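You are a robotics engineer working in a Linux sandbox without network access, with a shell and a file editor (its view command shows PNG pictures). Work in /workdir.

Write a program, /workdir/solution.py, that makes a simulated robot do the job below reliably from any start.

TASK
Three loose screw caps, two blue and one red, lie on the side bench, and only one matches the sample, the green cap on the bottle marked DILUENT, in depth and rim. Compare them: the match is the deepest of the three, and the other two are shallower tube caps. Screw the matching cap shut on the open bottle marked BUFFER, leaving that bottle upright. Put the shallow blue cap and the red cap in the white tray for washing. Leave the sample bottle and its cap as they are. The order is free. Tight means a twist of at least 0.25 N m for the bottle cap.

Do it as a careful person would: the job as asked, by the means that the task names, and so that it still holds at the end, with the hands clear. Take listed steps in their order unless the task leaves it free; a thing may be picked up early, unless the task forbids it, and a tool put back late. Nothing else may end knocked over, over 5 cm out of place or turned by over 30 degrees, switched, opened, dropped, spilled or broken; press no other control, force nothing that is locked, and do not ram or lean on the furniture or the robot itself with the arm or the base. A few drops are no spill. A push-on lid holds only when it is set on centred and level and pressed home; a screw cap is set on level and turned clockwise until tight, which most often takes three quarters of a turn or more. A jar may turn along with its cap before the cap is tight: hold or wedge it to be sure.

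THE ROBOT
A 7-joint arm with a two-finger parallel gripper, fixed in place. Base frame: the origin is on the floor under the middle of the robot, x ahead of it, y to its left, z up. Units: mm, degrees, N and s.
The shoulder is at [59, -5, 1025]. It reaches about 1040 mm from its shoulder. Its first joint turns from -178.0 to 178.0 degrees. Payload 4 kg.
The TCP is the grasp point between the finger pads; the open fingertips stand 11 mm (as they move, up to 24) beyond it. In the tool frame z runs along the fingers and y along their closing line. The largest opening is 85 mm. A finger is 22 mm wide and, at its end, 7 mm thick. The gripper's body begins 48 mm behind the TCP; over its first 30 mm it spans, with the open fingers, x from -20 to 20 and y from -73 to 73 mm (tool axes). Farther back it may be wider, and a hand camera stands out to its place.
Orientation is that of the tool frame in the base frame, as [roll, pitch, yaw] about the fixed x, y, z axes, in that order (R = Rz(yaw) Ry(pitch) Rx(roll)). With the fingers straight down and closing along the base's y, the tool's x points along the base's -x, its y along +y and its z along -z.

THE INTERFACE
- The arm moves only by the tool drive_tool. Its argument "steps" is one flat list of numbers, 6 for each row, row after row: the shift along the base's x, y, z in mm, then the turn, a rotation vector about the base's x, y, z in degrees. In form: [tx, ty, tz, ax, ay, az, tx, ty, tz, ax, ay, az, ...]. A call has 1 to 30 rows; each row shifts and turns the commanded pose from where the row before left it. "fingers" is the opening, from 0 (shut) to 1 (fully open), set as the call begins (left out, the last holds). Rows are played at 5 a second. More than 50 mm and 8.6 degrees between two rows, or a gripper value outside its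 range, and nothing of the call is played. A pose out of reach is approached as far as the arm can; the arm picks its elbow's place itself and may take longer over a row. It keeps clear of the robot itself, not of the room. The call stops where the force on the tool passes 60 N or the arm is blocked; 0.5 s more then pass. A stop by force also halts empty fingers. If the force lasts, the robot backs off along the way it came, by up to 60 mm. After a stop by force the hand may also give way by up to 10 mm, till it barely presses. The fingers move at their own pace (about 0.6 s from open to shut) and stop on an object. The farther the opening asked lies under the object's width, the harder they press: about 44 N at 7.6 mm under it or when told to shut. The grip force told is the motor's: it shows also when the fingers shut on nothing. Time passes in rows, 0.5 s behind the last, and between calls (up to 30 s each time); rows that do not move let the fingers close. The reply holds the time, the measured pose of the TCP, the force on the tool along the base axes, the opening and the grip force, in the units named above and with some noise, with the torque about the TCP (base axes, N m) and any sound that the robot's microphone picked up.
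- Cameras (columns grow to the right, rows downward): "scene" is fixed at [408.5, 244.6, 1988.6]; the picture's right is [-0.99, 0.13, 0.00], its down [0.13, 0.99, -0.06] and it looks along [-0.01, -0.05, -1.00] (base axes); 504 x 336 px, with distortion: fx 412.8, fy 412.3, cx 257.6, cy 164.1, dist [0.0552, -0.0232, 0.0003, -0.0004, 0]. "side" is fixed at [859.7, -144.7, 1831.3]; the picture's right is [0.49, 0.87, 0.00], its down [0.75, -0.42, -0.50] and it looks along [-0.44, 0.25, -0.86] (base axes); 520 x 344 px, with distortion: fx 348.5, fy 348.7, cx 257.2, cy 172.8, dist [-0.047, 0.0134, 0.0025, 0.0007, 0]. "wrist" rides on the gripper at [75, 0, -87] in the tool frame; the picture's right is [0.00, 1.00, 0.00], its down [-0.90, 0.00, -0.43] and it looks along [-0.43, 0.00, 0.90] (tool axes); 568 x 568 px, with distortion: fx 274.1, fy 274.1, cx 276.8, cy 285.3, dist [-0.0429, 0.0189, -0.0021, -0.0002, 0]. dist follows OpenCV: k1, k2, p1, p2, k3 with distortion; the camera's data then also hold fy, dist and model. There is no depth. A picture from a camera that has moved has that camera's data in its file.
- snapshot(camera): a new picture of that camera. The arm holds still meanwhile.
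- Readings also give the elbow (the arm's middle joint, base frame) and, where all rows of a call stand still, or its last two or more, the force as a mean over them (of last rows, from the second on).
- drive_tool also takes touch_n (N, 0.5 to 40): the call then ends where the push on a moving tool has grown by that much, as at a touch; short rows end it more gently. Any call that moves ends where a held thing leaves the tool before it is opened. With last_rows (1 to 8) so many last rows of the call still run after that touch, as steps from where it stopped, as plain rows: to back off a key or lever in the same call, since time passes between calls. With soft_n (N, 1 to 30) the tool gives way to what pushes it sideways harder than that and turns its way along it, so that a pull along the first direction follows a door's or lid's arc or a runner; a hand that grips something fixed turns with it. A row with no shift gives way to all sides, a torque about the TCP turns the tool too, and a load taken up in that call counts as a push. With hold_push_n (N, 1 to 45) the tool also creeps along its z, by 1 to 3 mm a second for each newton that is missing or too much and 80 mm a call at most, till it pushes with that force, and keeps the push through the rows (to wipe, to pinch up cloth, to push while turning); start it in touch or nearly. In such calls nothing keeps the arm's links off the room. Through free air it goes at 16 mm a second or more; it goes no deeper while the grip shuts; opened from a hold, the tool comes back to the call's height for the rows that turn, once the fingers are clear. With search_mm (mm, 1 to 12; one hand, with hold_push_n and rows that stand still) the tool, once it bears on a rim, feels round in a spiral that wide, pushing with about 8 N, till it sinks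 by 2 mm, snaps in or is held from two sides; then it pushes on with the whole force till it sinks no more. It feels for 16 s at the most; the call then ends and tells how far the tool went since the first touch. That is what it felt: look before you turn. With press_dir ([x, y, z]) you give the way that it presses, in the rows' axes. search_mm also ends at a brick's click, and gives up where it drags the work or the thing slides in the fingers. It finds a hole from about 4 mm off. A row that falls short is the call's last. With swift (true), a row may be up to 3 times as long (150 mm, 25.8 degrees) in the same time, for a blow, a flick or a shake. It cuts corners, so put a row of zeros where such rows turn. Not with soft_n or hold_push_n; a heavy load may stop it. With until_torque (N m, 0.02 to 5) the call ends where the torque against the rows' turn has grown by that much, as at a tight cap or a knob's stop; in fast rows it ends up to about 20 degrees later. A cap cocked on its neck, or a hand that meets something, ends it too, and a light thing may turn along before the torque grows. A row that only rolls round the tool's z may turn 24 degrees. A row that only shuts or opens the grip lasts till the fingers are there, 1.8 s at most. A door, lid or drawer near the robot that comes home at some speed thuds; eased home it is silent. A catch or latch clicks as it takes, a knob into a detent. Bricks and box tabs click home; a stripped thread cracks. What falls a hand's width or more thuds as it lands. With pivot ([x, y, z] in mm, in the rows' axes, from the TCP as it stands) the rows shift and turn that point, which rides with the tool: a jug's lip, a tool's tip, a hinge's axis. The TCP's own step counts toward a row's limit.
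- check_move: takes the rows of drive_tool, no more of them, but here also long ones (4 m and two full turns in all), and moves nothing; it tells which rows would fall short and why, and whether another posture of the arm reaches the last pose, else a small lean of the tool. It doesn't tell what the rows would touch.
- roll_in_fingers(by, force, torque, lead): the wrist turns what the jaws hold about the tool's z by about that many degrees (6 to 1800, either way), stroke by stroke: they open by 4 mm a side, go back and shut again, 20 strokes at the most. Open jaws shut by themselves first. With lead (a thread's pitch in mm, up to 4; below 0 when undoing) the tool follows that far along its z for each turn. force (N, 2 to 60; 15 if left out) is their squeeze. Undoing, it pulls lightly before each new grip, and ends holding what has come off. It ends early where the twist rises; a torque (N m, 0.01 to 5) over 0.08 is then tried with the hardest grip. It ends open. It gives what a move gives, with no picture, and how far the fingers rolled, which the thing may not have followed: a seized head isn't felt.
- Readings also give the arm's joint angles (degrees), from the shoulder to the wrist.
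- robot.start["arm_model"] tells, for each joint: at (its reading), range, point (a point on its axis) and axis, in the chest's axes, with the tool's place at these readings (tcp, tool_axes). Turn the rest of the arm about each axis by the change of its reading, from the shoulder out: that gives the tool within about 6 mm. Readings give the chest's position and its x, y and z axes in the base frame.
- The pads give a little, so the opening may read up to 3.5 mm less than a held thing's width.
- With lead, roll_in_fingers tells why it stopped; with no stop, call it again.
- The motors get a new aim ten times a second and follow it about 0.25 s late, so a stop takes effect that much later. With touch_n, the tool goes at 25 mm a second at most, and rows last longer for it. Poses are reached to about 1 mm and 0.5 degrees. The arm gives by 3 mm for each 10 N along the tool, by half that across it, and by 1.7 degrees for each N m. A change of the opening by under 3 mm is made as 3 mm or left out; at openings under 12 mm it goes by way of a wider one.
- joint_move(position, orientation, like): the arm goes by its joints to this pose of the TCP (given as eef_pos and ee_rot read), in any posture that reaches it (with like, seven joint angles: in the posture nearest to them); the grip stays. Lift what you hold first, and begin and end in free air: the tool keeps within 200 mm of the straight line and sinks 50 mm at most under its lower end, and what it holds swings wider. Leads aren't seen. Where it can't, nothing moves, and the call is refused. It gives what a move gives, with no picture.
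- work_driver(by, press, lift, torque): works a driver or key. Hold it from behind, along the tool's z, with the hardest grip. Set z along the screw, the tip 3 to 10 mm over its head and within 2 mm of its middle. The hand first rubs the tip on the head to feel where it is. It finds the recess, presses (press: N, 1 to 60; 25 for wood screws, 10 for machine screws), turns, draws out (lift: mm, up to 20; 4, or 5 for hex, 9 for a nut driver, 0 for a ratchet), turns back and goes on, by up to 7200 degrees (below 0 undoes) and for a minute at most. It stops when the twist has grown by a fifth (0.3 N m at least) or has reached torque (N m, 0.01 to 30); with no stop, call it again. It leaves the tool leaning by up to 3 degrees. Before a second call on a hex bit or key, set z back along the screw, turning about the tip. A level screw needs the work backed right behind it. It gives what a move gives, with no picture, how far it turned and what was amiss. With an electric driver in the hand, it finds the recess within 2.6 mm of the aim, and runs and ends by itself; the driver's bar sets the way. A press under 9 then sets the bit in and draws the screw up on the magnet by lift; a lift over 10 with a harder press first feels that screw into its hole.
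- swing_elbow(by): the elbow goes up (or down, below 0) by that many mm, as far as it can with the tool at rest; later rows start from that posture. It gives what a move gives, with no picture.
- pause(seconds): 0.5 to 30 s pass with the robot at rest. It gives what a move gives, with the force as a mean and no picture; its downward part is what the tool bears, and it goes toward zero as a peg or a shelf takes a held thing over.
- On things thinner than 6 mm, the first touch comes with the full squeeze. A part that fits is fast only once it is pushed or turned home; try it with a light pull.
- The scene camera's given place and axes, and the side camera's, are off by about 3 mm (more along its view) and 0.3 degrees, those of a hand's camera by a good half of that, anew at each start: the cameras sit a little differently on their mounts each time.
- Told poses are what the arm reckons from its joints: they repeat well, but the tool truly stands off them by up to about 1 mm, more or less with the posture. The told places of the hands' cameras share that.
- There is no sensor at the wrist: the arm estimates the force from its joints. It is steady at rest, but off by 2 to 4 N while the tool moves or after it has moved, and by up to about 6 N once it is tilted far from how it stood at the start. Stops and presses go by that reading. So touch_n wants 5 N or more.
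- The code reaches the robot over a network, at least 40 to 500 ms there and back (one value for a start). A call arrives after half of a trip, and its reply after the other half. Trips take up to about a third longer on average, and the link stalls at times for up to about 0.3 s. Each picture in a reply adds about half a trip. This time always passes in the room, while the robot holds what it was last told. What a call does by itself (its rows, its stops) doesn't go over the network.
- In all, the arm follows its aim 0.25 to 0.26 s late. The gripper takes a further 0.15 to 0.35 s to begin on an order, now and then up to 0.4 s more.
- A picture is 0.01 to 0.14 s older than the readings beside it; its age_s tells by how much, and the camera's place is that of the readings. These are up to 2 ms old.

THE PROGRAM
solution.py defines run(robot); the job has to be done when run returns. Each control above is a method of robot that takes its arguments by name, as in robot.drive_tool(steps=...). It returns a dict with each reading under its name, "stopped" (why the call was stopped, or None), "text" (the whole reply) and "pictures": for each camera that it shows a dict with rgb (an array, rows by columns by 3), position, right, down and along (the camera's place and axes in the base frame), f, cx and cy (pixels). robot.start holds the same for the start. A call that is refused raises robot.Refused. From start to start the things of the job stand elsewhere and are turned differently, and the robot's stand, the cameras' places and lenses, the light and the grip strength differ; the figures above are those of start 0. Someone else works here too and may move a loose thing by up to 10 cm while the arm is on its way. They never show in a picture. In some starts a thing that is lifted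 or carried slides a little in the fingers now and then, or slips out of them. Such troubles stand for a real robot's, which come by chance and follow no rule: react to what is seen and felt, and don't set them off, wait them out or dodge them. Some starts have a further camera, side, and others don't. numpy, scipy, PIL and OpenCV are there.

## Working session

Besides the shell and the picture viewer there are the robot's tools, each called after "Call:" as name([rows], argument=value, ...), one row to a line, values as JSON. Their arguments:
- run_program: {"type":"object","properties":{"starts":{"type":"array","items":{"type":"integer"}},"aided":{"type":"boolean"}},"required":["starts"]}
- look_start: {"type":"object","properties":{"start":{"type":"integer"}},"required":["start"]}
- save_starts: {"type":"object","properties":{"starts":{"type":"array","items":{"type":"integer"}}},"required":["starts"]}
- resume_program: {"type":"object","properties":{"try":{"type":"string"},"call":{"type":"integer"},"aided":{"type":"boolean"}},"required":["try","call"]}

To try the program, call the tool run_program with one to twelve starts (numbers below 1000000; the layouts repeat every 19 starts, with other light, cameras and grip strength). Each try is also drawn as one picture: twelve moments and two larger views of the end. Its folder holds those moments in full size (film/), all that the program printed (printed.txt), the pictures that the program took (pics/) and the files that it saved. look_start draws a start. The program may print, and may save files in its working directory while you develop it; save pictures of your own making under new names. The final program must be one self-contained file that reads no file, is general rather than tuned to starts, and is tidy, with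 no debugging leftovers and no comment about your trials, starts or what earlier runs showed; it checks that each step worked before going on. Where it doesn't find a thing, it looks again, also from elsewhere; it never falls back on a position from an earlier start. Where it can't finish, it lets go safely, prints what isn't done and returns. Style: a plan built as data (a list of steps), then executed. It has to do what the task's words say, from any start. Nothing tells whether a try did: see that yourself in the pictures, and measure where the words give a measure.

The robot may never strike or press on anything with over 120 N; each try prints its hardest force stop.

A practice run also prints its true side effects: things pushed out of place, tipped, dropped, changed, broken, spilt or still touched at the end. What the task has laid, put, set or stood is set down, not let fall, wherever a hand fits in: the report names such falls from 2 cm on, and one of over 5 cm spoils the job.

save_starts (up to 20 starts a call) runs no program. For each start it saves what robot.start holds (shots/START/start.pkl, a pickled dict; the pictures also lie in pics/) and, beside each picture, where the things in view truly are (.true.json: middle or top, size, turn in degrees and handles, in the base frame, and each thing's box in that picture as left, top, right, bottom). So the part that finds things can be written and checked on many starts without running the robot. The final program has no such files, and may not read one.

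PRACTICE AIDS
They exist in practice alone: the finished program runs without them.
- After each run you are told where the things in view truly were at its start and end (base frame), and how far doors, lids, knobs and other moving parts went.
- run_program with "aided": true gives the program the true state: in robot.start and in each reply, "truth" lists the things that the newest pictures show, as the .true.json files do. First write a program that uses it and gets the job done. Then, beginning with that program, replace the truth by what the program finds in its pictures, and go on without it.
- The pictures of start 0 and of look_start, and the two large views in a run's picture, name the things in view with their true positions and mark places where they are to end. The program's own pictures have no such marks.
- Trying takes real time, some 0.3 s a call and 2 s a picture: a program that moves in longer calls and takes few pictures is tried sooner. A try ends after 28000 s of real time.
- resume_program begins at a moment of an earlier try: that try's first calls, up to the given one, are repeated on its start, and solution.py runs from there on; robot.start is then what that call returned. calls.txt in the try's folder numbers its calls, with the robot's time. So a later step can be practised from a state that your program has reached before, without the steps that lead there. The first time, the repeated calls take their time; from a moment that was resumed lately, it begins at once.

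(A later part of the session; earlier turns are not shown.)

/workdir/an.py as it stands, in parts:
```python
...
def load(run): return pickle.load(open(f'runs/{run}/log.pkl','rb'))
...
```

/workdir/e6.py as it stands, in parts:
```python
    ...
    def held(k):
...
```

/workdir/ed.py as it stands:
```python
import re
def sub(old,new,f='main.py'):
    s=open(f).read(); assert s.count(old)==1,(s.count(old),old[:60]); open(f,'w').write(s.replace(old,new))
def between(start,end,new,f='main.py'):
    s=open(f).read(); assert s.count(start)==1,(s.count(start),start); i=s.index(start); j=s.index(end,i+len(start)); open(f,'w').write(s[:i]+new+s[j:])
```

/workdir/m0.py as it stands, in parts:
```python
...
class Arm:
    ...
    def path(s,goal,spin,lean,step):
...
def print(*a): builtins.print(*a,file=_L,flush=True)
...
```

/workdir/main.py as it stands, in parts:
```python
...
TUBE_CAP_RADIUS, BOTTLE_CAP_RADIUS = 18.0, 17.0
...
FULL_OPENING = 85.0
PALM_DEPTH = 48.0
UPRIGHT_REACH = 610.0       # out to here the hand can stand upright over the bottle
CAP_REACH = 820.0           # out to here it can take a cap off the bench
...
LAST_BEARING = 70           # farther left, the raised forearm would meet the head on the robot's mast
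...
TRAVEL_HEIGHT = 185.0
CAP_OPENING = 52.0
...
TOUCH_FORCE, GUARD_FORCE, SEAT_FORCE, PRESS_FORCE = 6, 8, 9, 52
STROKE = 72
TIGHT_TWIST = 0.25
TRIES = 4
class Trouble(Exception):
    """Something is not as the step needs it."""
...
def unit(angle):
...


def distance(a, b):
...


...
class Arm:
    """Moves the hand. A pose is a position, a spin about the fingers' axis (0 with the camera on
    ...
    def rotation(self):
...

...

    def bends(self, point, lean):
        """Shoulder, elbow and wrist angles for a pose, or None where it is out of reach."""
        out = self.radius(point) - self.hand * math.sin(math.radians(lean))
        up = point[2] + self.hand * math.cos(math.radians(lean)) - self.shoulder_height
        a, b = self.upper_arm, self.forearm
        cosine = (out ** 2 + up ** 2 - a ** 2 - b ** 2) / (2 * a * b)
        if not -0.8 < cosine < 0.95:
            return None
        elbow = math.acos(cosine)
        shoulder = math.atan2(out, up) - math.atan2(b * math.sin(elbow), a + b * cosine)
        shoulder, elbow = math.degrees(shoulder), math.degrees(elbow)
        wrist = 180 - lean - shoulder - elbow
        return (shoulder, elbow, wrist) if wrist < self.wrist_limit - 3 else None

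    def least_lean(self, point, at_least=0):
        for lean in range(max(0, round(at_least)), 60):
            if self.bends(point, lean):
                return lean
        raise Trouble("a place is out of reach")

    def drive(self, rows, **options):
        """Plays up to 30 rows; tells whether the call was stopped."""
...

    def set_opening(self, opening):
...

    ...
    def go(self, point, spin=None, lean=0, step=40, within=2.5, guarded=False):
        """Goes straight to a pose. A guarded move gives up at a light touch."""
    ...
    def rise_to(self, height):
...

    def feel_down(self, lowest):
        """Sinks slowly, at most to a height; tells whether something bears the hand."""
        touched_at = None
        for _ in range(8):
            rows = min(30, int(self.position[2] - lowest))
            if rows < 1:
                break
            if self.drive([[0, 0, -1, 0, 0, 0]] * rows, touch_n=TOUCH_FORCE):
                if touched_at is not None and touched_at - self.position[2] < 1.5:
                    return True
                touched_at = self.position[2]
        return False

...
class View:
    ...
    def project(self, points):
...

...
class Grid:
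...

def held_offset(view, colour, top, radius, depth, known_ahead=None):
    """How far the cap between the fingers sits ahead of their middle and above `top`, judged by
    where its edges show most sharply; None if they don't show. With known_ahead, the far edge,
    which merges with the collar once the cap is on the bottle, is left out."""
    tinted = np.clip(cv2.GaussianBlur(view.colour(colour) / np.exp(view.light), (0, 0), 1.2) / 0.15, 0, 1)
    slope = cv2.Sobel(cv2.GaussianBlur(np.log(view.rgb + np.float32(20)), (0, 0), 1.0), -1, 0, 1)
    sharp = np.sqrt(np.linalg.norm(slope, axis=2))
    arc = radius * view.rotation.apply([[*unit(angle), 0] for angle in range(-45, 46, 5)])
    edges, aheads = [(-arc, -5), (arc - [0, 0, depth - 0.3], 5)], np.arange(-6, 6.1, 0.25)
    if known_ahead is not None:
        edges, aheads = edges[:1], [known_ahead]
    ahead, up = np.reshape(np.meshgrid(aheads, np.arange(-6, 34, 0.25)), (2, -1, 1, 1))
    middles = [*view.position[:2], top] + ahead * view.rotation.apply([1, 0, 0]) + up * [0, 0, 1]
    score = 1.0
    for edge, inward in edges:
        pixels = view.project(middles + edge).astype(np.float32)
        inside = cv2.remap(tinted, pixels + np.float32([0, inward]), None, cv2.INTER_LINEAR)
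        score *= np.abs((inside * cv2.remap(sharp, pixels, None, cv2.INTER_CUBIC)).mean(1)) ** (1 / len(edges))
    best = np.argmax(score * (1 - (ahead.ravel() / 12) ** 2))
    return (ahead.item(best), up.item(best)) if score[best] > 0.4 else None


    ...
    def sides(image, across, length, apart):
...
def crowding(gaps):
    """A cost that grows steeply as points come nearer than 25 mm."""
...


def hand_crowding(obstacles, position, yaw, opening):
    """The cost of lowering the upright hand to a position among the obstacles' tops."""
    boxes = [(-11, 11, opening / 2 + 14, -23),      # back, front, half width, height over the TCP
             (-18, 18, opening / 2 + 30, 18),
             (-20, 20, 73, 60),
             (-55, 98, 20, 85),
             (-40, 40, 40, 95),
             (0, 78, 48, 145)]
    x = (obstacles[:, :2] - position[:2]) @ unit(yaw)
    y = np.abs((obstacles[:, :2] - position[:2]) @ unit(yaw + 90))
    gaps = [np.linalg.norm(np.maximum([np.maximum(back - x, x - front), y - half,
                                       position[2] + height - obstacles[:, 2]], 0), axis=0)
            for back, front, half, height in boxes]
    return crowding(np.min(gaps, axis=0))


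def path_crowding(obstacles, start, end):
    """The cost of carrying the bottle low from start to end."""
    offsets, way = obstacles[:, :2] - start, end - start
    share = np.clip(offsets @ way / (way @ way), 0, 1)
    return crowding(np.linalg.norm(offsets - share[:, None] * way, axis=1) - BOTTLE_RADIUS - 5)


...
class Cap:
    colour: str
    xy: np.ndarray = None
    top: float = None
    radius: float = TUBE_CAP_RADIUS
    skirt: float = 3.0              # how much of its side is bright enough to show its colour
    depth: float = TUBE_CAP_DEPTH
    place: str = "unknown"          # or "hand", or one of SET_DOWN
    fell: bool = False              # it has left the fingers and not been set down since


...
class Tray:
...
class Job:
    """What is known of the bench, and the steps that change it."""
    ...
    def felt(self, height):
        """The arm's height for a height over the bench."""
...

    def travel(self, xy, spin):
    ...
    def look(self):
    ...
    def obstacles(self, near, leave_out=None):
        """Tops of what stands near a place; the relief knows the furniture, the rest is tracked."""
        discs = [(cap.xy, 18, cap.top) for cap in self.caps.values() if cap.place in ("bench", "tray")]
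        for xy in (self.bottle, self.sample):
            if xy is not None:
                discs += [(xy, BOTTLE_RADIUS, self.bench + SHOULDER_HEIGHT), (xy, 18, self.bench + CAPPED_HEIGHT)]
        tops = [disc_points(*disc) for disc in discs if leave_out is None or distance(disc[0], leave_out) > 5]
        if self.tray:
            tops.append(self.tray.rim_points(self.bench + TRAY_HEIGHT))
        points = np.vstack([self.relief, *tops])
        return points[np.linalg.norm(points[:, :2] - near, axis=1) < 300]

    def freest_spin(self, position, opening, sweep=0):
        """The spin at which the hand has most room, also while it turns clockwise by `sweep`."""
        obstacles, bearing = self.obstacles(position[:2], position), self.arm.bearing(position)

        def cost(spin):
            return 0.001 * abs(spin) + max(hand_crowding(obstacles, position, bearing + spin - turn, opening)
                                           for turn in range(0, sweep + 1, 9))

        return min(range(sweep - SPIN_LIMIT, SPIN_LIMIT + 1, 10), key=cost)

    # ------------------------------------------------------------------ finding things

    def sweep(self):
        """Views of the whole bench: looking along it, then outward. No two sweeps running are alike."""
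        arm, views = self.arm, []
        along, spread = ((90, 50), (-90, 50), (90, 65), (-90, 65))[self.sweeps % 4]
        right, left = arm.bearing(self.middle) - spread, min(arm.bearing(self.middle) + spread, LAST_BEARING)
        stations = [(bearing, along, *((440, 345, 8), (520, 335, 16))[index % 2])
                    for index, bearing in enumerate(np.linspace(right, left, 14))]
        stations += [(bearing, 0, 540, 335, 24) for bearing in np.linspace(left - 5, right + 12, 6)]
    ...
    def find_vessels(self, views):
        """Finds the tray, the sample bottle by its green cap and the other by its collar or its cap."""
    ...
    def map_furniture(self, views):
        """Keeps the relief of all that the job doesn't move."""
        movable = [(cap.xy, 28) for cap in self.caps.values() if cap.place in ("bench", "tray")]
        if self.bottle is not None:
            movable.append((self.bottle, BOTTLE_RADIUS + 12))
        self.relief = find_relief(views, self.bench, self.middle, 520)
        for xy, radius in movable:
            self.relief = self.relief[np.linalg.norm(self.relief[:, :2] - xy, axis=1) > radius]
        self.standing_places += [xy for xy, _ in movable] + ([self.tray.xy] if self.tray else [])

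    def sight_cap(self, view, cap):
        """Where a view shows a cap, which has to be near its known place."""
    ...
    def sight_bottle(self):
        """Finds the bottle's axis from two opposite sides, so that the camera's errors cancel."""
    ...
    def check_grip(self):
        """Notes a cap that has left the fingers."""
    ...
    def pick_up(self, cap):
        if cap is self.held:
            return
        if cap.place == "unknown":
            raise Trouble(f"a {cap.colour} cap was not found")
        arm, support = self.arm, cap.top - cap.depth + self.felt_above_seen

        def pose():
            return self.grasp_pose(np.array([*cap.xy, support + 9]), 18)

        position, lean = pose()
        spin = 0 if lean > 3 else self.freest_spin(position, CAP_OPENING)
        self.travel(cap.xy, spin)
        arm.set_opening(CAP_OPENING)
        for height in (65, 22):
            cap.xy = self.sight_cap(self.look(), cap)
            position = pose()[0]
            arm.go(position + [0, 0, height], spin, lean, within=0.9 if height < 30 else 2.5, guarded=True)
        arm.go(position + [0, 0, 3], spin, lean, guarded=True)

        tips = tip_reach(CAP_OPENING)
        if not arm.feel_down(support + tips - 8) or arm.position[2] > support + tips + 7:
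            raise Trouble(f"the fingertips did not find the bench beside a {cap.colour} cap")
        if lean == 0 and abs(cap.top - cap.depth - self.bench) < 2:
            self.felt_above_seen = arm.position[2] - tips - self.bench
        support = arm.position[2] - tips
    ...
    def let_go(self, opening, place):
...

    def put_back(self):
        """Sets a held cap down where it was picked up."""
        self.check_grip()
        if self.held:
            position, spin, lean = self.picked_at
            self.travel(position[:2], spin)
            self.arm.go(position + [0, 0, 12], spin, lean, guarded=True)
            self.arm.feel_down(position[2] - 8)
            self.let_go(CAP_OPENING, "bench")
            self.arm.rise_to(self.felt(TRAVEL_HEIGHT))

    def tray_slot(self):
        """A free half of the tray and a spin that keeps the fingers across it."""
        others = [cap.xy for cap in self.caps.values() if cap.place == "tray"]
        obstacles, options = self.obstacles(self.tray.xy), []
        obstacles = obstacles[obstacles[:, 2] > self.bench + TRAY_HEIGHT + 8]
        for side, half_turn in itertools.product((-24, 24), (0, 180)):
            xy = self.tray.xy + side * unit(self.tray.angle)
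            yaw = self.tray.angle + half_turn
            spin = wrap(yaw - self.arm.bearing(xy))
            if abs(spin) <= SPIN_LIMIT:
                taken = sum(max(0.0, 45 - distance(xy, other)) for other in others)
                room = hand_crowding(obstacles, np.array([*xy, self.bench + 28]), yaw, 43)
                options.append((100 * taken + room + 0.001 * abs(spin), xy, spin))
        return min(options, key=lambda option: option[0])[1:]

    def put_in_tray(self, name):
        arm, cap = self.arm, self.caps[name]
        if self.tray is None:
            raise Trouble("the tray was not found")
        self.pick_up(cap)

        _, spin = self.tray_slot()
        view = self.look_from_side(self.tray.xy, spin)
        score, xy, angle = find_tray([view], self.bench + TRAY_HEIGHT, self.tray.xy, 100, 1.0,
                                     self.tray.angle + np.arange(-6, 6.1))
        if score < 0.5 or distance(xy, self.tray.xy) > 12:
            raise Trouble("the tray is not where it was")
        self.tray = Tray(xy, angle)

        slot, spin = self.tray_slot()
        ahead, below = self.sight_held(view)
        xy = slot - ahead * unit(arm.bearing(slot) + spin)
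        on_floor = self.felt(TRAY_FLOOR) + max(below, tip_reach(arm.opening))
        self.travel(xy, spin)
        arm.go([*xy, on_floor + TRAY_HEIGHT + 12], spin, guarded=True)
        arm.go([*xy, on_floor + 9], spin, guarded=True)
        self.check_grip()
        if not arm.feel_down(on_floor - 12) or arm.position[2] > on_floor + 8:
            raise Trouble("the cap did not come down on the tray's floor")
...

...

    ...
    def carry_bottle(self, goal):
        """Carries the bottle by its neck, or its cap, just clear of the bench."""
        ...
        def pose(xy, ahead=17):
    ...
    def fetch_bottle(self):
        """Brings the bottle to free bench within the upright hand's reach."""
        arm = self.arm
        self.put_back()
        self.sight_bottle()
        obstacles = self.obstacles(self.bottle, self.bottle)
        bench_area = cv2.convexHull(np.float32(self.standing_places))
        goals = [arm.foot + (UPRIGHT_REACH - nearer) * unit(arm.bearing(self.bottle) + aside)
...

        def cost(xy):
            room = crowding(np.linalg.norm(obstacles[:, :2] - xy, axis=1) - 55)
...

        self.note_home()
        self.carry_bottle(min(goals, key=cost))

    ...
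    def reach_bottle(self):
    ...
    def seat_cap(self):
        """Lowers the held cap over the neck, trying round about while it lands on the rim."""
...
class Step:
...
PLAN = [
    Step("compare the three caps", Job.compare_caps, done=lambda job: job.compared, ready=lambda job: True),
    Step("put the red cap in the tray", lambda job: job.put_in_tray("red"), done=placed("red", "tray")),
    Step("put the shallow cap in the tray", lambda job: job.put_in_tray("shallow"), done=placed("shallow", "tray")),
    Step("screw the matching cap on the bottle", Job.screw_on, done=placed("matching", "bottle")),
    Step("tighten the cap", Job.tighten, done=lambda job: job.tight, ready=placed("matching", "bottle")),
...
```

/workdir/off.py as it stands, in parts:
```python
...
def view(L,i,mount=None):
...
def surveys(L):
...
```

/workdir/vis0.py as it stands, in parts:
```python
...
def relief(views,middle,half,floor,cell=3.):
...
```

```bash
cd /workdir && cp main.py main_v4.py && cat > p12.py <<'E'
from ed import *
sub('''PALM_DEPTH = 48.0
''','''PALM_DEPTH, PAD_DEPTH = 48.0, 15.0       # the palm behind the TCP, the end of the pads beyond it
''')
sub('''    def feel_down(self, lowest):
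''','''    def rock(self, pads, tilt):
        """Brings the pads to a point, tilting the hand about the closing line; above 0 the camera rises."""
        to_pads = self.rotation.apply([0, 0, PAD_DEPTH])
        turn = tilt - math.degrees(math.asin(self.rotation.apply([1, 0, 0])[2]))
        count = max(3, math.ceil(abs(turn) / 5))
        row = np.array([*(pads - self.position - to_pads), *self.rotation.apply([0, turn, 0])]) / count
        if self.drive([row] * count, pivot=to_pads.tolist()):
            raise Trouble(f"a tilt was {self.state['stopped']}")

    def feel_down(self, lowest):
''')
sub('''def held_offset(view,''','''def lies_open(view, xy, top):
    """A cap that lies open side up shows a ring that is darker than both its middle and its rim."""
    rings = np.array([[[*xy + radius * unit(angle), top] for angle in range(0, 360, 10)] for radius in range(18)])
    light = np.median(cv2.remap(view.light, view.project(rings).astype(np.float32), None, cv2.INTER_LINEAR), axis=1)
    return min(light[:4].mean(), light[14:].max()) - light[8:15].min() > 0.1


def held_offset(view,''')
between('''def hand_crowding(''','''    x = (obstacles''','''# The room that the hand takes, as boxes of (back, front, half width, height of the underside).
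ROCKING_HAND = [(-45, 55, 60, -5), (-150, 180, 75, 20), (-220, 230, 75, 60), (-320, 260, 80, 110)]


def upright_hand(opening):
    return [(-11, 11, opening / 2 + 14, -23), (-18, 18, opening / 2 + 30, 18), (-20, 20, 73, 60),
            (-55, 98, 20, 85), (-40, 40, 40, 95), (0, 78, 48, 145)]


def hand_crowding(obstacles, position, yaw, boxes):
    """The cost of lowering the hand to a position among the obstacles' tops."""
''')
sub('''            return 0.001 * abs(spin) + max(hand_crowding(obstacles, position, bearing + spin - turn, opening)
''','''            return 0.001 * abs(spin) + max(hand_crowding(obstacles, position, bearing + spin - turn, hand)
''')
sub('''        obstacles, bearing = self.obstacles(position[:2], position), self.arm.bearing(position)
''','''        obstacles, hand = self.obstacles(position[:2], position), upright_hand(opening)
        bearing = self.arm.bearing(position)
''')
sub("yaw, 43)","yaw, upright_hand(43))")
sub("axis=1) < 300]","axis=1) < 350]")
sub('''    fell: bool = False ''','''    open_up: bool = False           # it lay open side up when it was last picked up
    fell: bool = False ''')
sub('''        self.standing_places += [xy for xy, _ in movable] + ([self.tray.xy] if self.tray else [])
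''','''        if not self.compared:
            self.standing_places += [xy for xy, _ in movable] + ([self.tray.xy] if self.tray else [])
''')
sub('''    # ------------------------------------------------------------------ finding things
''','''    def bench_places(self, nearest, farthest):
        """Places between two radii that lie among those where things stood."""
        area = cv2.convexHull(np.float32(self.standing_places))
        places = [self.arm.foot + radius * unit(bearing)
                  for radius in np.arange(farthest, nearest, -20) for bearing in range(-30, LAST_BEARING, 2)]
        places = [xy for xy in places if cv2.pointPolygonTest(area, tuple(map(float, xy)), True) > -10]
        if not places:
            raise Trouble("no place on the bench is known within reach")
        return places

    # ------------------------------------------------------------------ finding things
''')
between('''        bench_area = cv2''','''        def cost(xy):''','''
''')
sub("self.carry_bottle(min(goals, key=cost))","self.carry_bottle(min(self.bench_places(340, UPRIGHT_REACH - 25), key=cost))")
sub('''        arm = self.arm
        self.put_back()
        self.sight_bottle()
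''','''        self.put_back()
        self.sight_bottle()
''')
sub('''        arm, support = self.arm, cap.top - cap.depth + self.felt_above_seen
''','''        if self.bottle is not None and distance(cap.xy, self.bottle) < 70:
            self.fetch_bottle()
        arm, support = self.arm, cap.top - cap.depth + self.felt_above_seen
''')
sub('''            cap.xy = self.sight_cap(self.look(), cap)
            position = pose()[0]
''','''            view = self.look()
            cap.xy = self.sight_cap(view, cap)
            cap.open_up = lies_open(view, cap.xy, cap.top)
            position = pose()[0]
''')
between('''    def put_back(self):''','''    def tray_slot(self):''','''    def set_down(self, position, spin, lean=0):
        self.travel(position[:2], spin)
        self.arm.go(position + [0, 0, 12], spin, lean, guarded=True)
        self.arm.feel_down(position[2] - 8)
        self.held.xy = self.held.xy if lean else position[:2]
        self.let_go(CAP_OPENING, "bench")

    def put_back(self):
        """Sets a held cap down where it was picked up."""
        self.check_grip()
        if self.held:
            self.set_down(*self.picked_at)
            self.arm.rise_to(self.felt(TRAVEL_HEIGHT))

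    def rocking_place(self):
        """A place and a spin at which the hand has room to tilt far to both sides."""
        options = []
        for xy in self.bench_places(400, 580):
            obstacles, point = self.obstacles(xy), np.array([*xy, self.bench])
            for spin in (-95, -75, 75, 95):
                room = hand_crowding(obstacles, point, self.arm.bearing(xy) + spin, ROCKING_HAND)
                options.append((room + 0.001 * distance(xy, self.arm.position), xy, spin))
        room, xy, spin = min(options, key=lambda option: option[0])
        if room > 10:
            raise Trouble("there is no room to turn the cap over")
        return xy, spin

    def turn_over(self):
        """Turns the held cap over by two quarter turns: each time it is gripped with the hand tilted
        one way and set down with the hand tilted the other."""
        arm, cap = self.arm, self.held
        xy, spin = self.rocking_place()
        self.set_down(np.array([*xy, self.felt(self.grip_height)]), spin)
        cap.top, forward = self.bench + cap.depth, unit(arm.bearing(xy) + spin)
        try:
            for ahead, height in ((0, cap.depth - 1), (cap.depth - 1, BOTTLE_CAP_RADIUS)):
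                cap.xy = xy + ahead * forward
                pads = np.array([*cap.xy, self.felt(height)])
                arm.rock(pads + [0, 0, 8], -35)
                arm.rock(pads, -35)
                arm.set_opening(0)
                if not 25 < arm.opening < 41:
                    raise Trouble("the tilted fingers missed the cap")
                arm.rock(pads + [0, 0, 14], -35)
                arm.rock(pads + [0, 0, 14], 55)
                arm.feel_down(arm.position[2] - 22)
                arm.set_opening(CAP_OPENING)
        finally:
            arm.set_opening(CAP_OPENING)
            arm.rock(np.array([*cap.xy, self.felt(70)]), 0)

''')
sub('''        self.pick_up(cap)
        self.seat_cap()
''','''        self.pick_up(cap)
        if cap.open_up:
            self.turn_over()
            self.pick_up(cap)
        if cap.open_up:
            raise Trouble("the cap still lies open side up")
        self.seat_cap()
''')
E
python3 p12.py && awk 'length>120{print FILENAME": "FNR": "length}' main.py; python3 -c "import main"; grep -n "def fetch_bottle" -A16 main.py
python3 - <<'E'
import numpy as np
# wrist bend and stretch at both tilts
a,b,hand=421,314,309+15
for r in (400,440,500,560,580):
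  for spin in (75,95):
    out=[]
    for t in (-35,55):
        x=np.array([np.cos(np.radians(spin)),np.sin(np.radians(spin)),0]); z=np.sin(np.radians(t))*x-np.cos(np.radians(t))*np.array([0,0,1])
        W=np.array([r,0,920-1025])-hand*z; d=np.linalg.norm(W); c=(d*d-a*a-b*b)/2/a/b
        el=np.arccos(c); o=np.hypot(*W[:2]); sh=np.arctan2(o,W[2])-np.arctan2(b*np.sin(el),a+b*c)
        f=np.array([*W[:2]/o*np.sin(sh+el),np.cos(sh+el)]); out+=[round(np.degrees(el)),round(np.degrees(np.arccos(f@z)))]
    print(r,spin,out)
E
```

```text
1052:    def fetch_bottle(self):
1053-        """Brings the bottle to free bench within the upright hand's reach."""
1054-        self.put_back()
1055-        self.sight_bottle()
1056-        obstacles = self.obstacles(self.bottle, self.bottle)
1057-
1058-        def cost(xy):
1059-            room = crowding(np.linalg.norm(obstacles[:, :2] - xy, axis=1) - 55)
1060-            return path_crowding(obstacles, self.bottle, xy) + 0.2 * room + 0.02 * distance(xy, self.bottle)
1061-
1062-        self.note_home()
1063-        self.carry_bottle(min(self.bench_places(340, UPRIGHT_REACH - 25), key=cost))
1064-
1065-    def return_bottle(self):
1066-        self.sight_bottle()
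1067-        if distance(self.bottle, self.bottle_home) > 25:
1068-            self.carry_bottle(self.bottle_home)
400 75 [94, 77, 111, 72]
400 95 [105, 66, 94, 85]
440 75 [86, 80, 104, 73]
440 95 [98, 68, 87, 87]
500 75 [72, 85, 94, 75]
500 95 [86, 71, 74, 91]
560 75 [55, 92, 82, 77]
560 95 [72, 76, 58, 96]
580 75 [48, 95, 77, 78]
580 95 [67, 78, 52, 98]
```

```bash
cd /workdir && python3 - <<'E'
from ed import *
sub('''        self.held.xy = self.held.xy if lean else position[:2]
''','')
E
cat > inj_flip.py <<'E'

_rp=Job.rocking_place
def _rp2(self):
    import time; t=time.process_time(); xy,spin=_rp(self)
    print('rock at',xy.round(),round(self.arm.radius(xy)),spin,'room',round(hand_crowding(self.obstacles(xy),np.array([*xy,self.bench]),self.arm.bearing(xy)+spin,ROCKING_HAND),2),round(time.process_time()-t,1)); return xy,spin
Job.rocking_place=_rp2
def _flip(job):
    job.flipped=True; cap=job.caps['matching']; job.pick_up(cap); job.turn_over(); cap.place='unknown'; raise Trouble('injected flip')
PLAN.insert(3,Step('flip',_flip,done=lambda job:hasattr(job,'flipped')))
E
cat main.py inj_flip.py spy.py > solution.py
```

```text
(no output)
```

Call:
run_program(starts=[57,60], aided=true)

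```text
start 57: the program ran to its end; ended at 464 s after 286 calls; force stops 0; side effects: none; picture: runs/039_start57/film.png
truly, at the start (base frame, mm): buffer bottle middle [428.0, 267.0, 966.0], turned -29.0 degrees; tall tube cap middle [629.0, 78.0, 906.0], turned -135.0 degrees; reagent reservoir middle [298.0, 442.0, 921.0], turned -30.0 degrees; tall tube cap middle [629.0, 191.0, 906.0], turned -135.0 degrees; diluent bottle middle [729.0, -43.0, 966.0], turned -31.0 degrees; sponge middle [191.0, 545.0, 916.0]; tall tube middle [385.0, 591.0, 959.0], turned -135.0 degrees; tall tube middle [463.0, 513.0, 959.0], turned -135.0 degrees; tall tube stand middle [424.0, 552.0, 925.0], turned -135.0 degrees; bench cleaner bottle middle [269.0, 721.0, 1012.0], turned -65.0 degrees; bottle cap middle [516.0, 219.0, 908.0], turned -135.0 degrees
truly, at the end (base frame, mm): buffer bottle middle [429.0, 268.0, 966.0], turned -114.0 degrees; tall tube cap middle [317.0, 429.0, 910.0], turned 177.0 degrees; reagent reservoir middle [298.0, 442.0, 921.0], turned -30.0 degrees; tall tube cap middle [276.0, 453.0, 910.0], turned 101.0 degrees; diluent bottle middle [729.0, -43.0, 966.0], turned -31.0 degrees; bottle cap middle [729.0, -43.0, 1028.0], turned -31.0 degrees
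truly, parts that move: stirrer plate heat dial turns from 270 (shut) to 0 (open) degrees: 270 at the start, 270 to 270 on the way, 270 at the end; stirrer plate stir dial turns from 0 (shut) to 180 (open) degrees: 0 at the start, 0 to 0 on the way, 0 at the end; bench cleaner bottle trigger turns from 0 (shut) to 20 (open) degrees: -0 at the start, -0 to -0 on the way, -0 at the end; lab balance tare button slides from 0 (shut) to 2 (open) mm: -0 at the start, -0 to -0 on the way, -0 at the end
Trying to flip: there is no room to turn the cap over.
The cap took a twist of about 0.35 N m.
Done.

start 60: the program ran to its end; ended at 471 s after 288 calls; force stops 0; side effects: none; picture: runs/039_start60/film.png
truly, at the start (base frame, mm): buffer bottle middle [331.0, 236.0, 966.0], turned 114.0 degrees; tall tube cap middle [594.0, 43.0, 906.0], turned -135.0 degrees; reagent reservoir middle [298.0, 445.0, 921.0], turned -41.0 degrees; tall tube cap middle [594.0, 156.0, 906.0], turned -135.0 degrees; diluent bottle middle [533.0, 108.0, 966.0], turned -5.0 degrees; tall tube middle [428.0, 477.0, 959.0], turned -135.0 degrees; bottle cap middle [533.0, 108.0, 1028.0], turned -5.0 degrees; stirrer plate heat dial middle [550.0, 289.0, 950.0], turned to 270.0 degrees (shut 270.0, open 0.0); tall tube middle [350.0, 555.0, 959.0], turned -135.0 degrees; bottle cap middle [481.0, 184.0, 908.0], turned -135.0 degrees; tall tube stand middle [389.0, 516.0, 925.0], turned -135.0 degrees; stirrer plate stir dial middle [614.0, 225.0, 950.0], turned to 0.0 degrees (shut 0.0, open 180.0); sponge middle [155.0, 509.0, 916.0]; conical flask middle [537.0, 580.0, 972.0], turned -45.0 degrees; stirrer plate middle [682.0, 357.0, 950.0], turned -45.0 degrees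; bench cleaner bottle middle [233.0, 686.0, 1012.0], turned -65.0 degrees
truly, at the end (base frame, mm): buffer bottle middle [332.0, 236.0, 966.0], turned 28.0 degrees; tall tube cap middle [317.0, 428.0, 910.0], turned 6.0 degrees; reagent reservoir middle [298.0, 445.0, 921.0], turned -41.0 degrees; tall tube cap middle [279.0, 460.0, 910.0], turned -71.0 degrees; diluent bottle middle [533.0, 108.0, 966.0], turned -5.0 degrees; bottle cap middle [533.0, 108.0, 1028.0], turned -5.0 degrees
truly, parts that move: stirrer plate heat dial turns from 270 (shut) to 0 (open) degrees: 270 at the start, 270 to 270 on the way, 270 at the end; stirrer plate stir dial turns from 0 (shut) to 180 (open) degrees: 0 at the start, 0 to 0 on the way, 0 at the end; bench cleaner bottle trigger turns from 0 (shut) to 20 (open) degrees: -0 at the start, -0 to -0 on the way, -0 at the end; lab balance tare button slides from 0 (shut) to 2 (open) mm: -0 at the start, -0 to -0 on the way, -0 at the end
Trying to flip: there is no room to turn the cap over.
The cap took a twist of about 0.41 N m.
Done.
```

```bash
cd /workdir && cat > t36.py <<'E'
import sys,glob,pickle,os
from off import *
class R: pass
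J=pickle.load(open('states.pkl','rb')) if os.path.exists('states.pkl') else {}
for run in sorted(sum((glob.glob(f'runs/{p}*') for p in sys.argv[1:]),[])):
    run=run[5:]; n=int(run.split('start')[1])%19
    if n in J: continue
    st,L=load(run); r=R(); r.start=st; job=m.Job(r)
    i=next(i for i,e in enumerate(L) if 'pick_up' in e['stack']); K=L[i]['know']
    V=[view(L,k,K['mount']) for k in surveys(L)[0]]
    for nm,c in K['caps'].items(): job.caps[nm].xy,job.caps[nm].top,job.caps[nm].place=np.array(c[0]),c[1],c[4]
    job.bench=K['bench']; job.find_vessels(V); job.map_furniture(V)
    J[n]=dict(relief=job.relief,bottle=job.bottle,sample=job.sample,tray=(job.tray.xy,job.tray.angle),places=job.standing_places,caps={k:(c.xy,c.top) for k,c in job.caps.items()},bench=job.bench,start={k:v for k,v in st.items() if k!='truth'})
    print(run,n,len(job.relief),flush=True)
pickle.dump(J,open('states.pkl','wb'))
E
python3 t36.py 035 036 038 034
cat > t37.py <<'E'
import pickle,numpy as np,cv2,main as m
class R: pass
def jobs():
    for n,s in sorted(pickle.load(open('states.pkl','rb')).items()):
        r=R(); r.start=s['start']; j=m.Job(r); j.relief,j.bottle,j.sample,j.standing_places,j.bench=s['relief'],s['bottle'],s['sample'],s['places'],s['bench']; j.tray=m.Tray(*s['tray'])
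        j.homes=[c[0] for c in s['caps'].values()]
        yield n,j
def draw(j,n,extra=None):
    im=np.full((400,400,3),255,np.uint8); P=lambda p:(int(200-(p[1]-230)/2.2),int(200-(p[0]-520)/2.2))
    O=np.vstack([j.obstacles(np.array(c)) for c in((520,230),(700,-50),(300,450))])
    for p in O[np.argsort(O[:,2])]:
        h=p[2]-j.bench; cv2.circle(im,P(p),1,(200,200,200) if h<20 else (0,200,0) if h<60 else (255,120,0) if h<110 else (0,0,255),-1)
    cv2.polylines(im,[np.array([P(p) for p in cv2.convexHull(np.float32(j.standing_places))[:,0]])],True,(0,0,0))
    cv2.circle(im,P(j.arm.foot),int(580/2.2),(180,0,180)); cv2.circle(im,P(j.arm.foot),int(400/2.2),(180,0,180)); cv2.putText(im,str(n),(5,20),0,0.7,(0,0,0),2)
    if extra: extra(im,P)
    cv2.rectangle(im,(0,0),(399,399),(0,0,0)); return im
def sheet(ims,f):
    while len(ims)%4: ims.append(ims[0]*0)
    cv2.imwrite(f,np.vstack([np.hstack(ims[i:i+4]) for i in range(0,len(ims),4)]))
if __name__=='__main__': sheet([draw(j,n) for n,j in jobs()][:12],'v/relief.png')
E
python3 t37.py
```

```text
034_start65 8 9526
034_start68 11 8614
034_start71 14 8914
034_start74 17 9828
035_start18 18 9699
036_start57 0 9556
036_start59 2 7231
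036_start60 3 5655
036_start61 4 13069
036_start62 5 10150
036_start64 7 11652
038_start58 1 7366
038_start63 6 11347
038_start66 9 9050
038_start67 10 8545
038_start69 12 10656
038_start70 13 10927
038_start72 15 8900
038_start73 16 10884
```

View /workdir/v/relief.png

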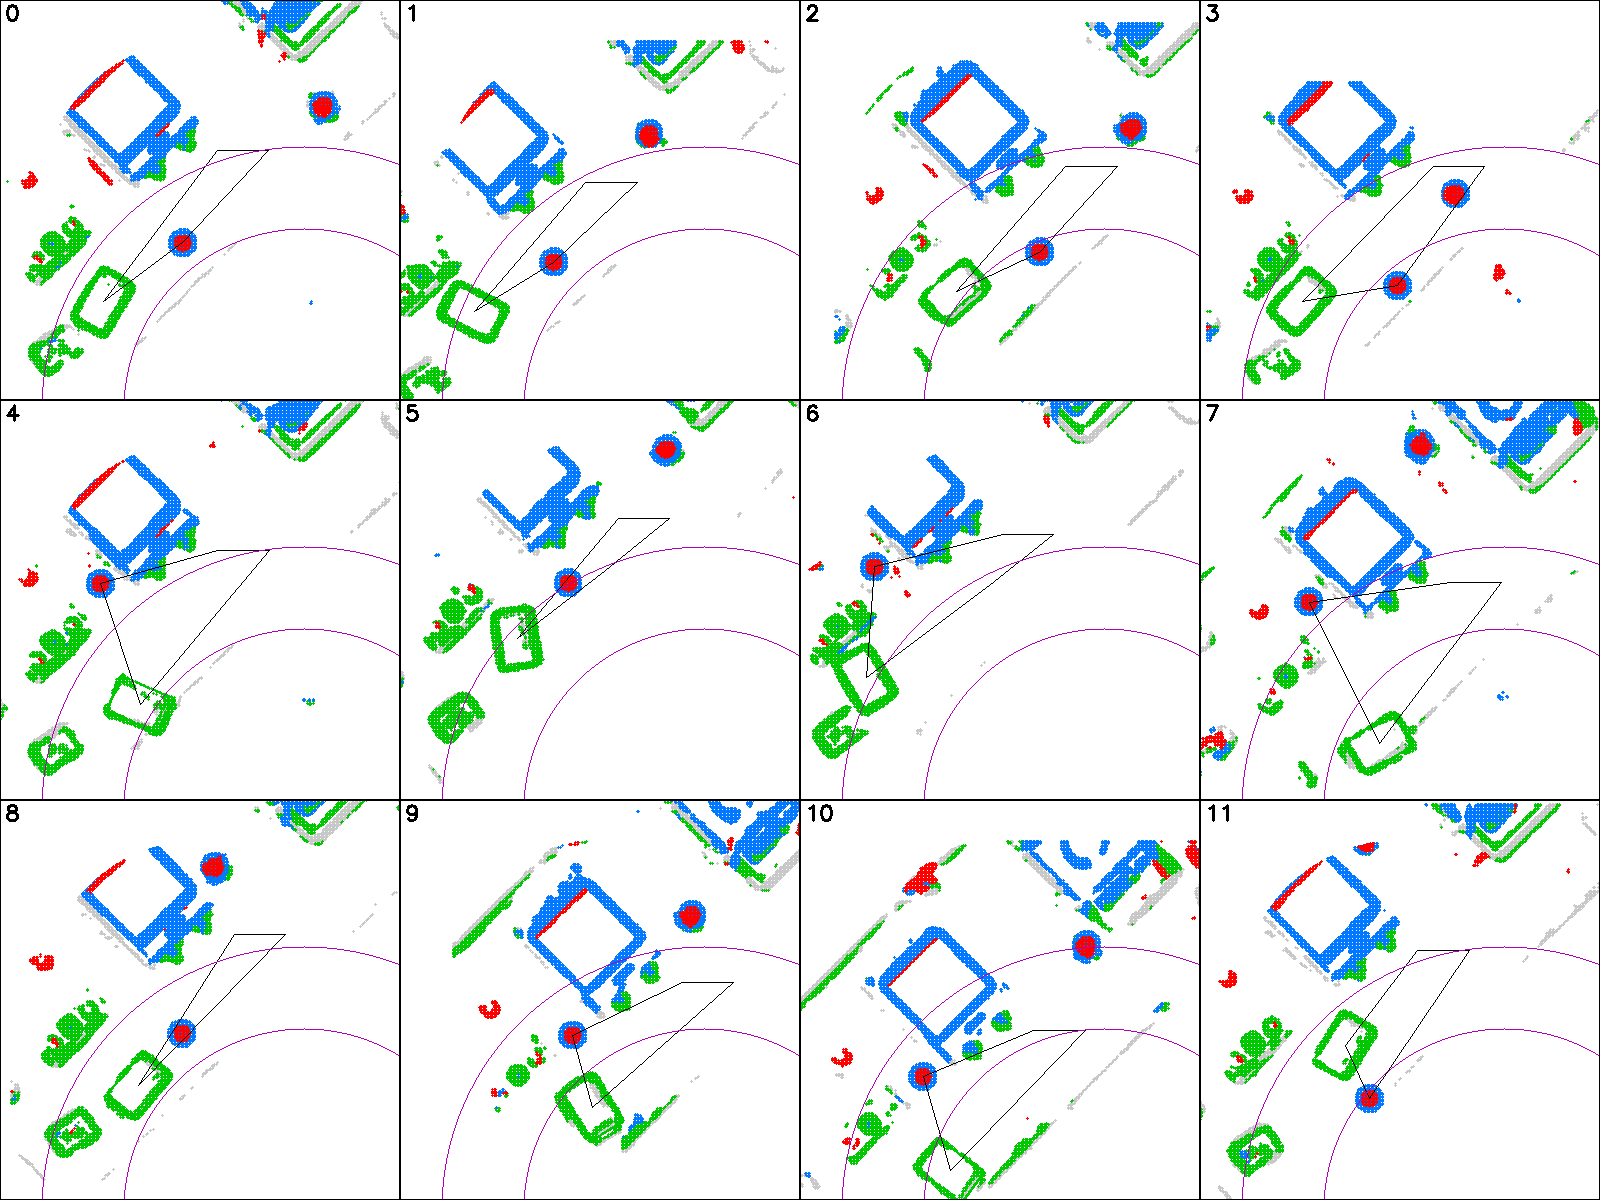

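```bash
cd /workdir && cat > p13.py <<'E'
from ed import *
between('''    def bends(self, point, lean):''','''    def least_lean(''','''    def bends(self, point, lean, heading=0):
        """Shoulder, elbow and wrist angles with the fingers leaning toward a heading (0: away from
        the robot), or None where that is out of reach."""
        upright, leaning = unit(lean)
        fingers = np.array([*leaning * unit(heading), -upright])
        *level, up = [self.radius(point), 0, point[2] - self.shoulder_height] - self.hand * fingers
        out, a, b = math.hypot(*level), self.upper_arm, self.forearm
        cosine = (out ** 2 + up ** 2 - a ** 2 - b ** 2) / (2 * a * b)
        if not -0.8 < cosine < 0.95:
            return None
        elbow = math.acos(cosine)
        shoulder = math.atan2(out, up) - math.atan2(b * math.sin(elbow), a + b * cosine)
        forearm = [*np.array(level) / out * math.sin(shoulder + elbow), math.cos(shoulder + elbow)]
        angles = np.degrees([shoulder, elbow, math.acos(np.clip(fingers @ forearm, -1, 1))]).tolist()
        return angles if angles[2] < self.wrist_limit - 3 else None

''')
between('''# The room that the hand takes''','''def path_crowding''','''def hand_crowding(obstacles, position, yaw, opening, tilt=0):
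    """The cost of having the hand at a position among the obstacles' tops."""
    boxes = [(-11, 11, opening / 2 + 14, -23),      # back, front, half width, height over the TCP
             (-18, 18, opening / 2 + 30, 18),
             (-20, 20, 73, 60),
             (-55, 98, 20, 85),
             (-40, 40, 40, 95),
             (0, 78, 48, 145),
             (-48, 48, 48, 145)]
    x, y, z = Rotation.from_euler("ZY", [yaw, -tilt], degrees=True).inv().apply(obstacles - position).T
    gaps = [np.linalg.norm(np.maximum([np.maximum(back - x, x - front), np.abs(y) - half, height - z], 0), axis=0)
            for back, front, half, height in boxes]
    return crowding(np.min(gaps, axis=0))


''')
sub("bearing + spin - turn, hand)","bearing + spin - turn, opening)")
sub('''        obstacles, hand = self.obstacles(position[:2], position), upright_hand(opening)
        bearing = self.arm.bearing(position)
''','''        obstacles, bearing = self.obstacles(position[:2], position), self.arm.bearing(position)
''')
sub("yaw, upright_hand(43))","yaw, 43)")
between('''        options = []
        for xy in self.bench_places(400''','''        room, xy, spin = min(''','''        arm, options = self.arm, []
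        for xy in self.bench_places(400, UPRIGHT_REACH):
            obstacles, point = self.obstacles(xy)[::2], np.array([*xy, self.bench + 25])
            for spin in range(-120, 121, 15):
                if all(arm.bends(point, tilt, spin) for tilt in (BACK_TILT - 6, FORWARD_TILT + 6)):
                    room = max(hand_crowding(obstacles, point, arm.bearing(xy) + spin, CAP_OPENING, tilt)
                               for tilt in np.linspace(BACK_TILT, FORWARD_TILT, 4))
                    options.append((room + 0.001 * distance(xy, arm.position), xy, spin))
''')
sub("min(options, key=lambda option: option[0])\n        if room > 10","min(options, key=lambda option: option[0], default=(math.inf, None, None))\n        if room > 3")
s=open('main.py').read().replace(", -35)",", BACK_TILT)").replace("[0, 0, 14], 55)","[0, 0, 14], FORWARD_TILT)"); open('main.py','w').write(s)
sub('''STROKE = 72
''','''BACK_TILT, FORWARD_TILT = -35, 55         # a quarter turn, with the camera clear of the bench
STROKE = 72
''')
E
python3 p13.py && awk 'length>120{print FILENAME": "FNR": "length}' main.py; cat > t38.py <<'E'
from t37 import *
import time,main_v4 as old
ims=[]
for n,j in jobs():
    if n==0:
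        o=old.Arm(j.robot); print([(np.round(j.arm.bends(np.array([r,100,z]),l) or 0,2),np.round(o.bends(np.array([r,100,z]),l) or 0,2)) for r,z,l in((500,1085,0),(800,940,30),(450,1245,8))])
        O=j.obstacles(j.bottle); print(m.hand_crowding(O,np.array([*j.bottle+60,930]),40,52),old.hand_crowding(O,np.array([*j.bottle+60,930]),40,52))
    j.arm.state=dict(j.arm.state,eef_pos=[*j.homes[2],1085])
    if j.arm.radius(j.bottle)>610:
        O=j.obstacles(j.bottle,j.bottle)
        j.bottle=min(j.bench_places(340,585),key=lambda xy:m.path_crowding(O,j.bottle,xy)+0.2*m.crowding(np.linalg.norm(O[:,:2]-xy,axis=1)-55)+0.02*m.distance(xy,j.bottle))
    t=time.time()
    try: xy,spin=j.rocking_place()
    except m.Trouble as e: print(n,e); ims.append(draw(j,n)); continue
    yaw=j.arm.bearing(xy)+spin
    print(n,xy.round(),round(j.arm.radius(xy)),spin,[round(m.hand_crowding(j.obstacles(xy)[::2],np.array([*xy,j.bench+25]),yaw,52,t),2) for t in(-35,0,55)],round(time.time()-t,1))
    def ex(im,P): cv2.arrowedLine(im,P(xy-260*m.unit(yaw)),P(xy+180*m.unit(yaw)),(0,0,0),2,tipLength=0.05); cv2.circle(im,P(xy),8,(0,0,0),2)
    ims.append(cv2.resize(draw(j,n,ex),(300,300),interpolation=cv2.INTER_AREA))
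sheet([cv2.resize(i,(300,300)) for i in ims],'v/relief.png')
E
python3 t38.py
```

```text
[(array([19.15, 75.92, 84.93]), array([19.15, 75.92, 84.93])), (array([45.21, 65.88, 38.9 ]), array([45.21, 65.88, 38.9 ])), (array([  8.94,  60.38, 102.68]), array([  8.94,  60.38, 102.68]))]
9.045975470401538 9.045975470401554
0 [545. 158.] 510 75 [0.0, 0.0, 0.0] 1.6
1 [508. 199.] 490 75 [0.0, 0.0, 0.0] 1.4
2 [529.  33.] 470 90 [0.0, 0.0, 0.0] 2.1
3 [446. 302.] 490 -90 [1.14, 0.08, 1.65] 3.2
4 [518. 224.] 510 -60 [0.0, 0.0, 0.0] 2.8
5 [657. 127.] 610 75 [0.69, 0.0, 0.0] 0.8
6 [581. 232.] 570 105 [0.0, 0.0, 0.0] 1.4
7 [445. 140.] 410 -45 [0.0, 0.0, 0.0] 4.7
8 [583. 170.] 550 90 [0.0, 0.0, 0.0] 1.5
9 [461.  85.] 410 -60 [0.0, 0.0, 0.0] 2.9
10 [454. 113.] 410 105 [0.01, 0.0, 0.0] 1.7
11 [539. 175.] 510 75 [0.0, 0.0, 0.0] 2.2
12 [477. 169.] 450 75 [0.01, 0.0, 0.0] 1.3
13 [477. 169.] 450 -30 [0.0, 0.0, 0.0] 1.6
14 [434. 167.] 410 75 [0.01, 0.0, 0.0] 0.8
15 [477. 104.] 430 -45 [0.0, 0.0, 0.0] 2.0
16 [518. 224.] 510 -60 [0.0, 0.0, 0.0] 1.2
17 [422. 193.] 410 90 [0.0, 0.0, 0.0] 0.7
18 [493. 270.] 510 -45 [0.0, 0.0, 0.0] 1.1
```

View /workdir/v/relief.png

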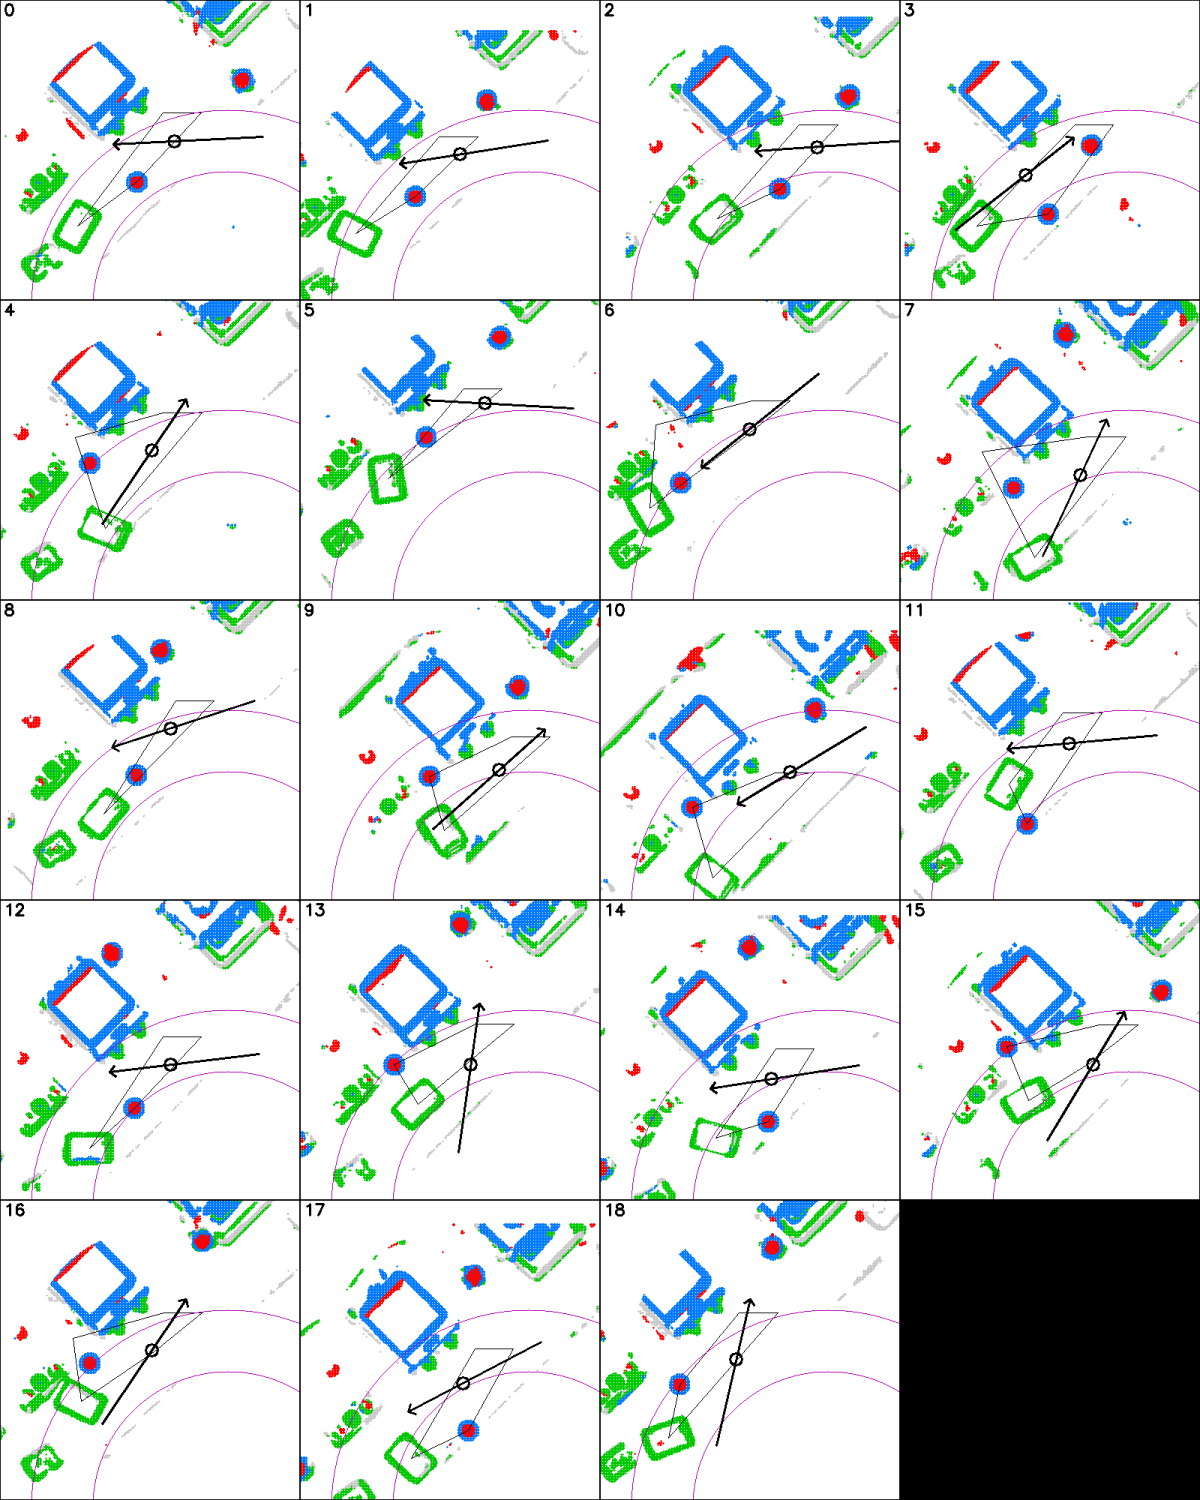

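```bash
cd /workdir && cat > inj_flip.py <<'E'

_rp=Job.rocking_place
def _rp2(self):
    xy,spin=_rp(self); print('rock at',xy.round(),round(self.arm.radius(xy)),spin); return xy,spin
Job.rocking_place=_rp2
def _flip(job):
    job.flipped=True; cap=job.caps['matching']; job.reach_bottle(); job.pick_up(cap); job.turn_over(); cap.place='unknown'; raise Trouble('injected flip')
PLAN.insert(3,Step('flip',_flip,done=lambda job:hasattr(job,'flipped')))
E
cat main.py inj_flip.py spy.py > solution.py
```

```text
(no output)
```

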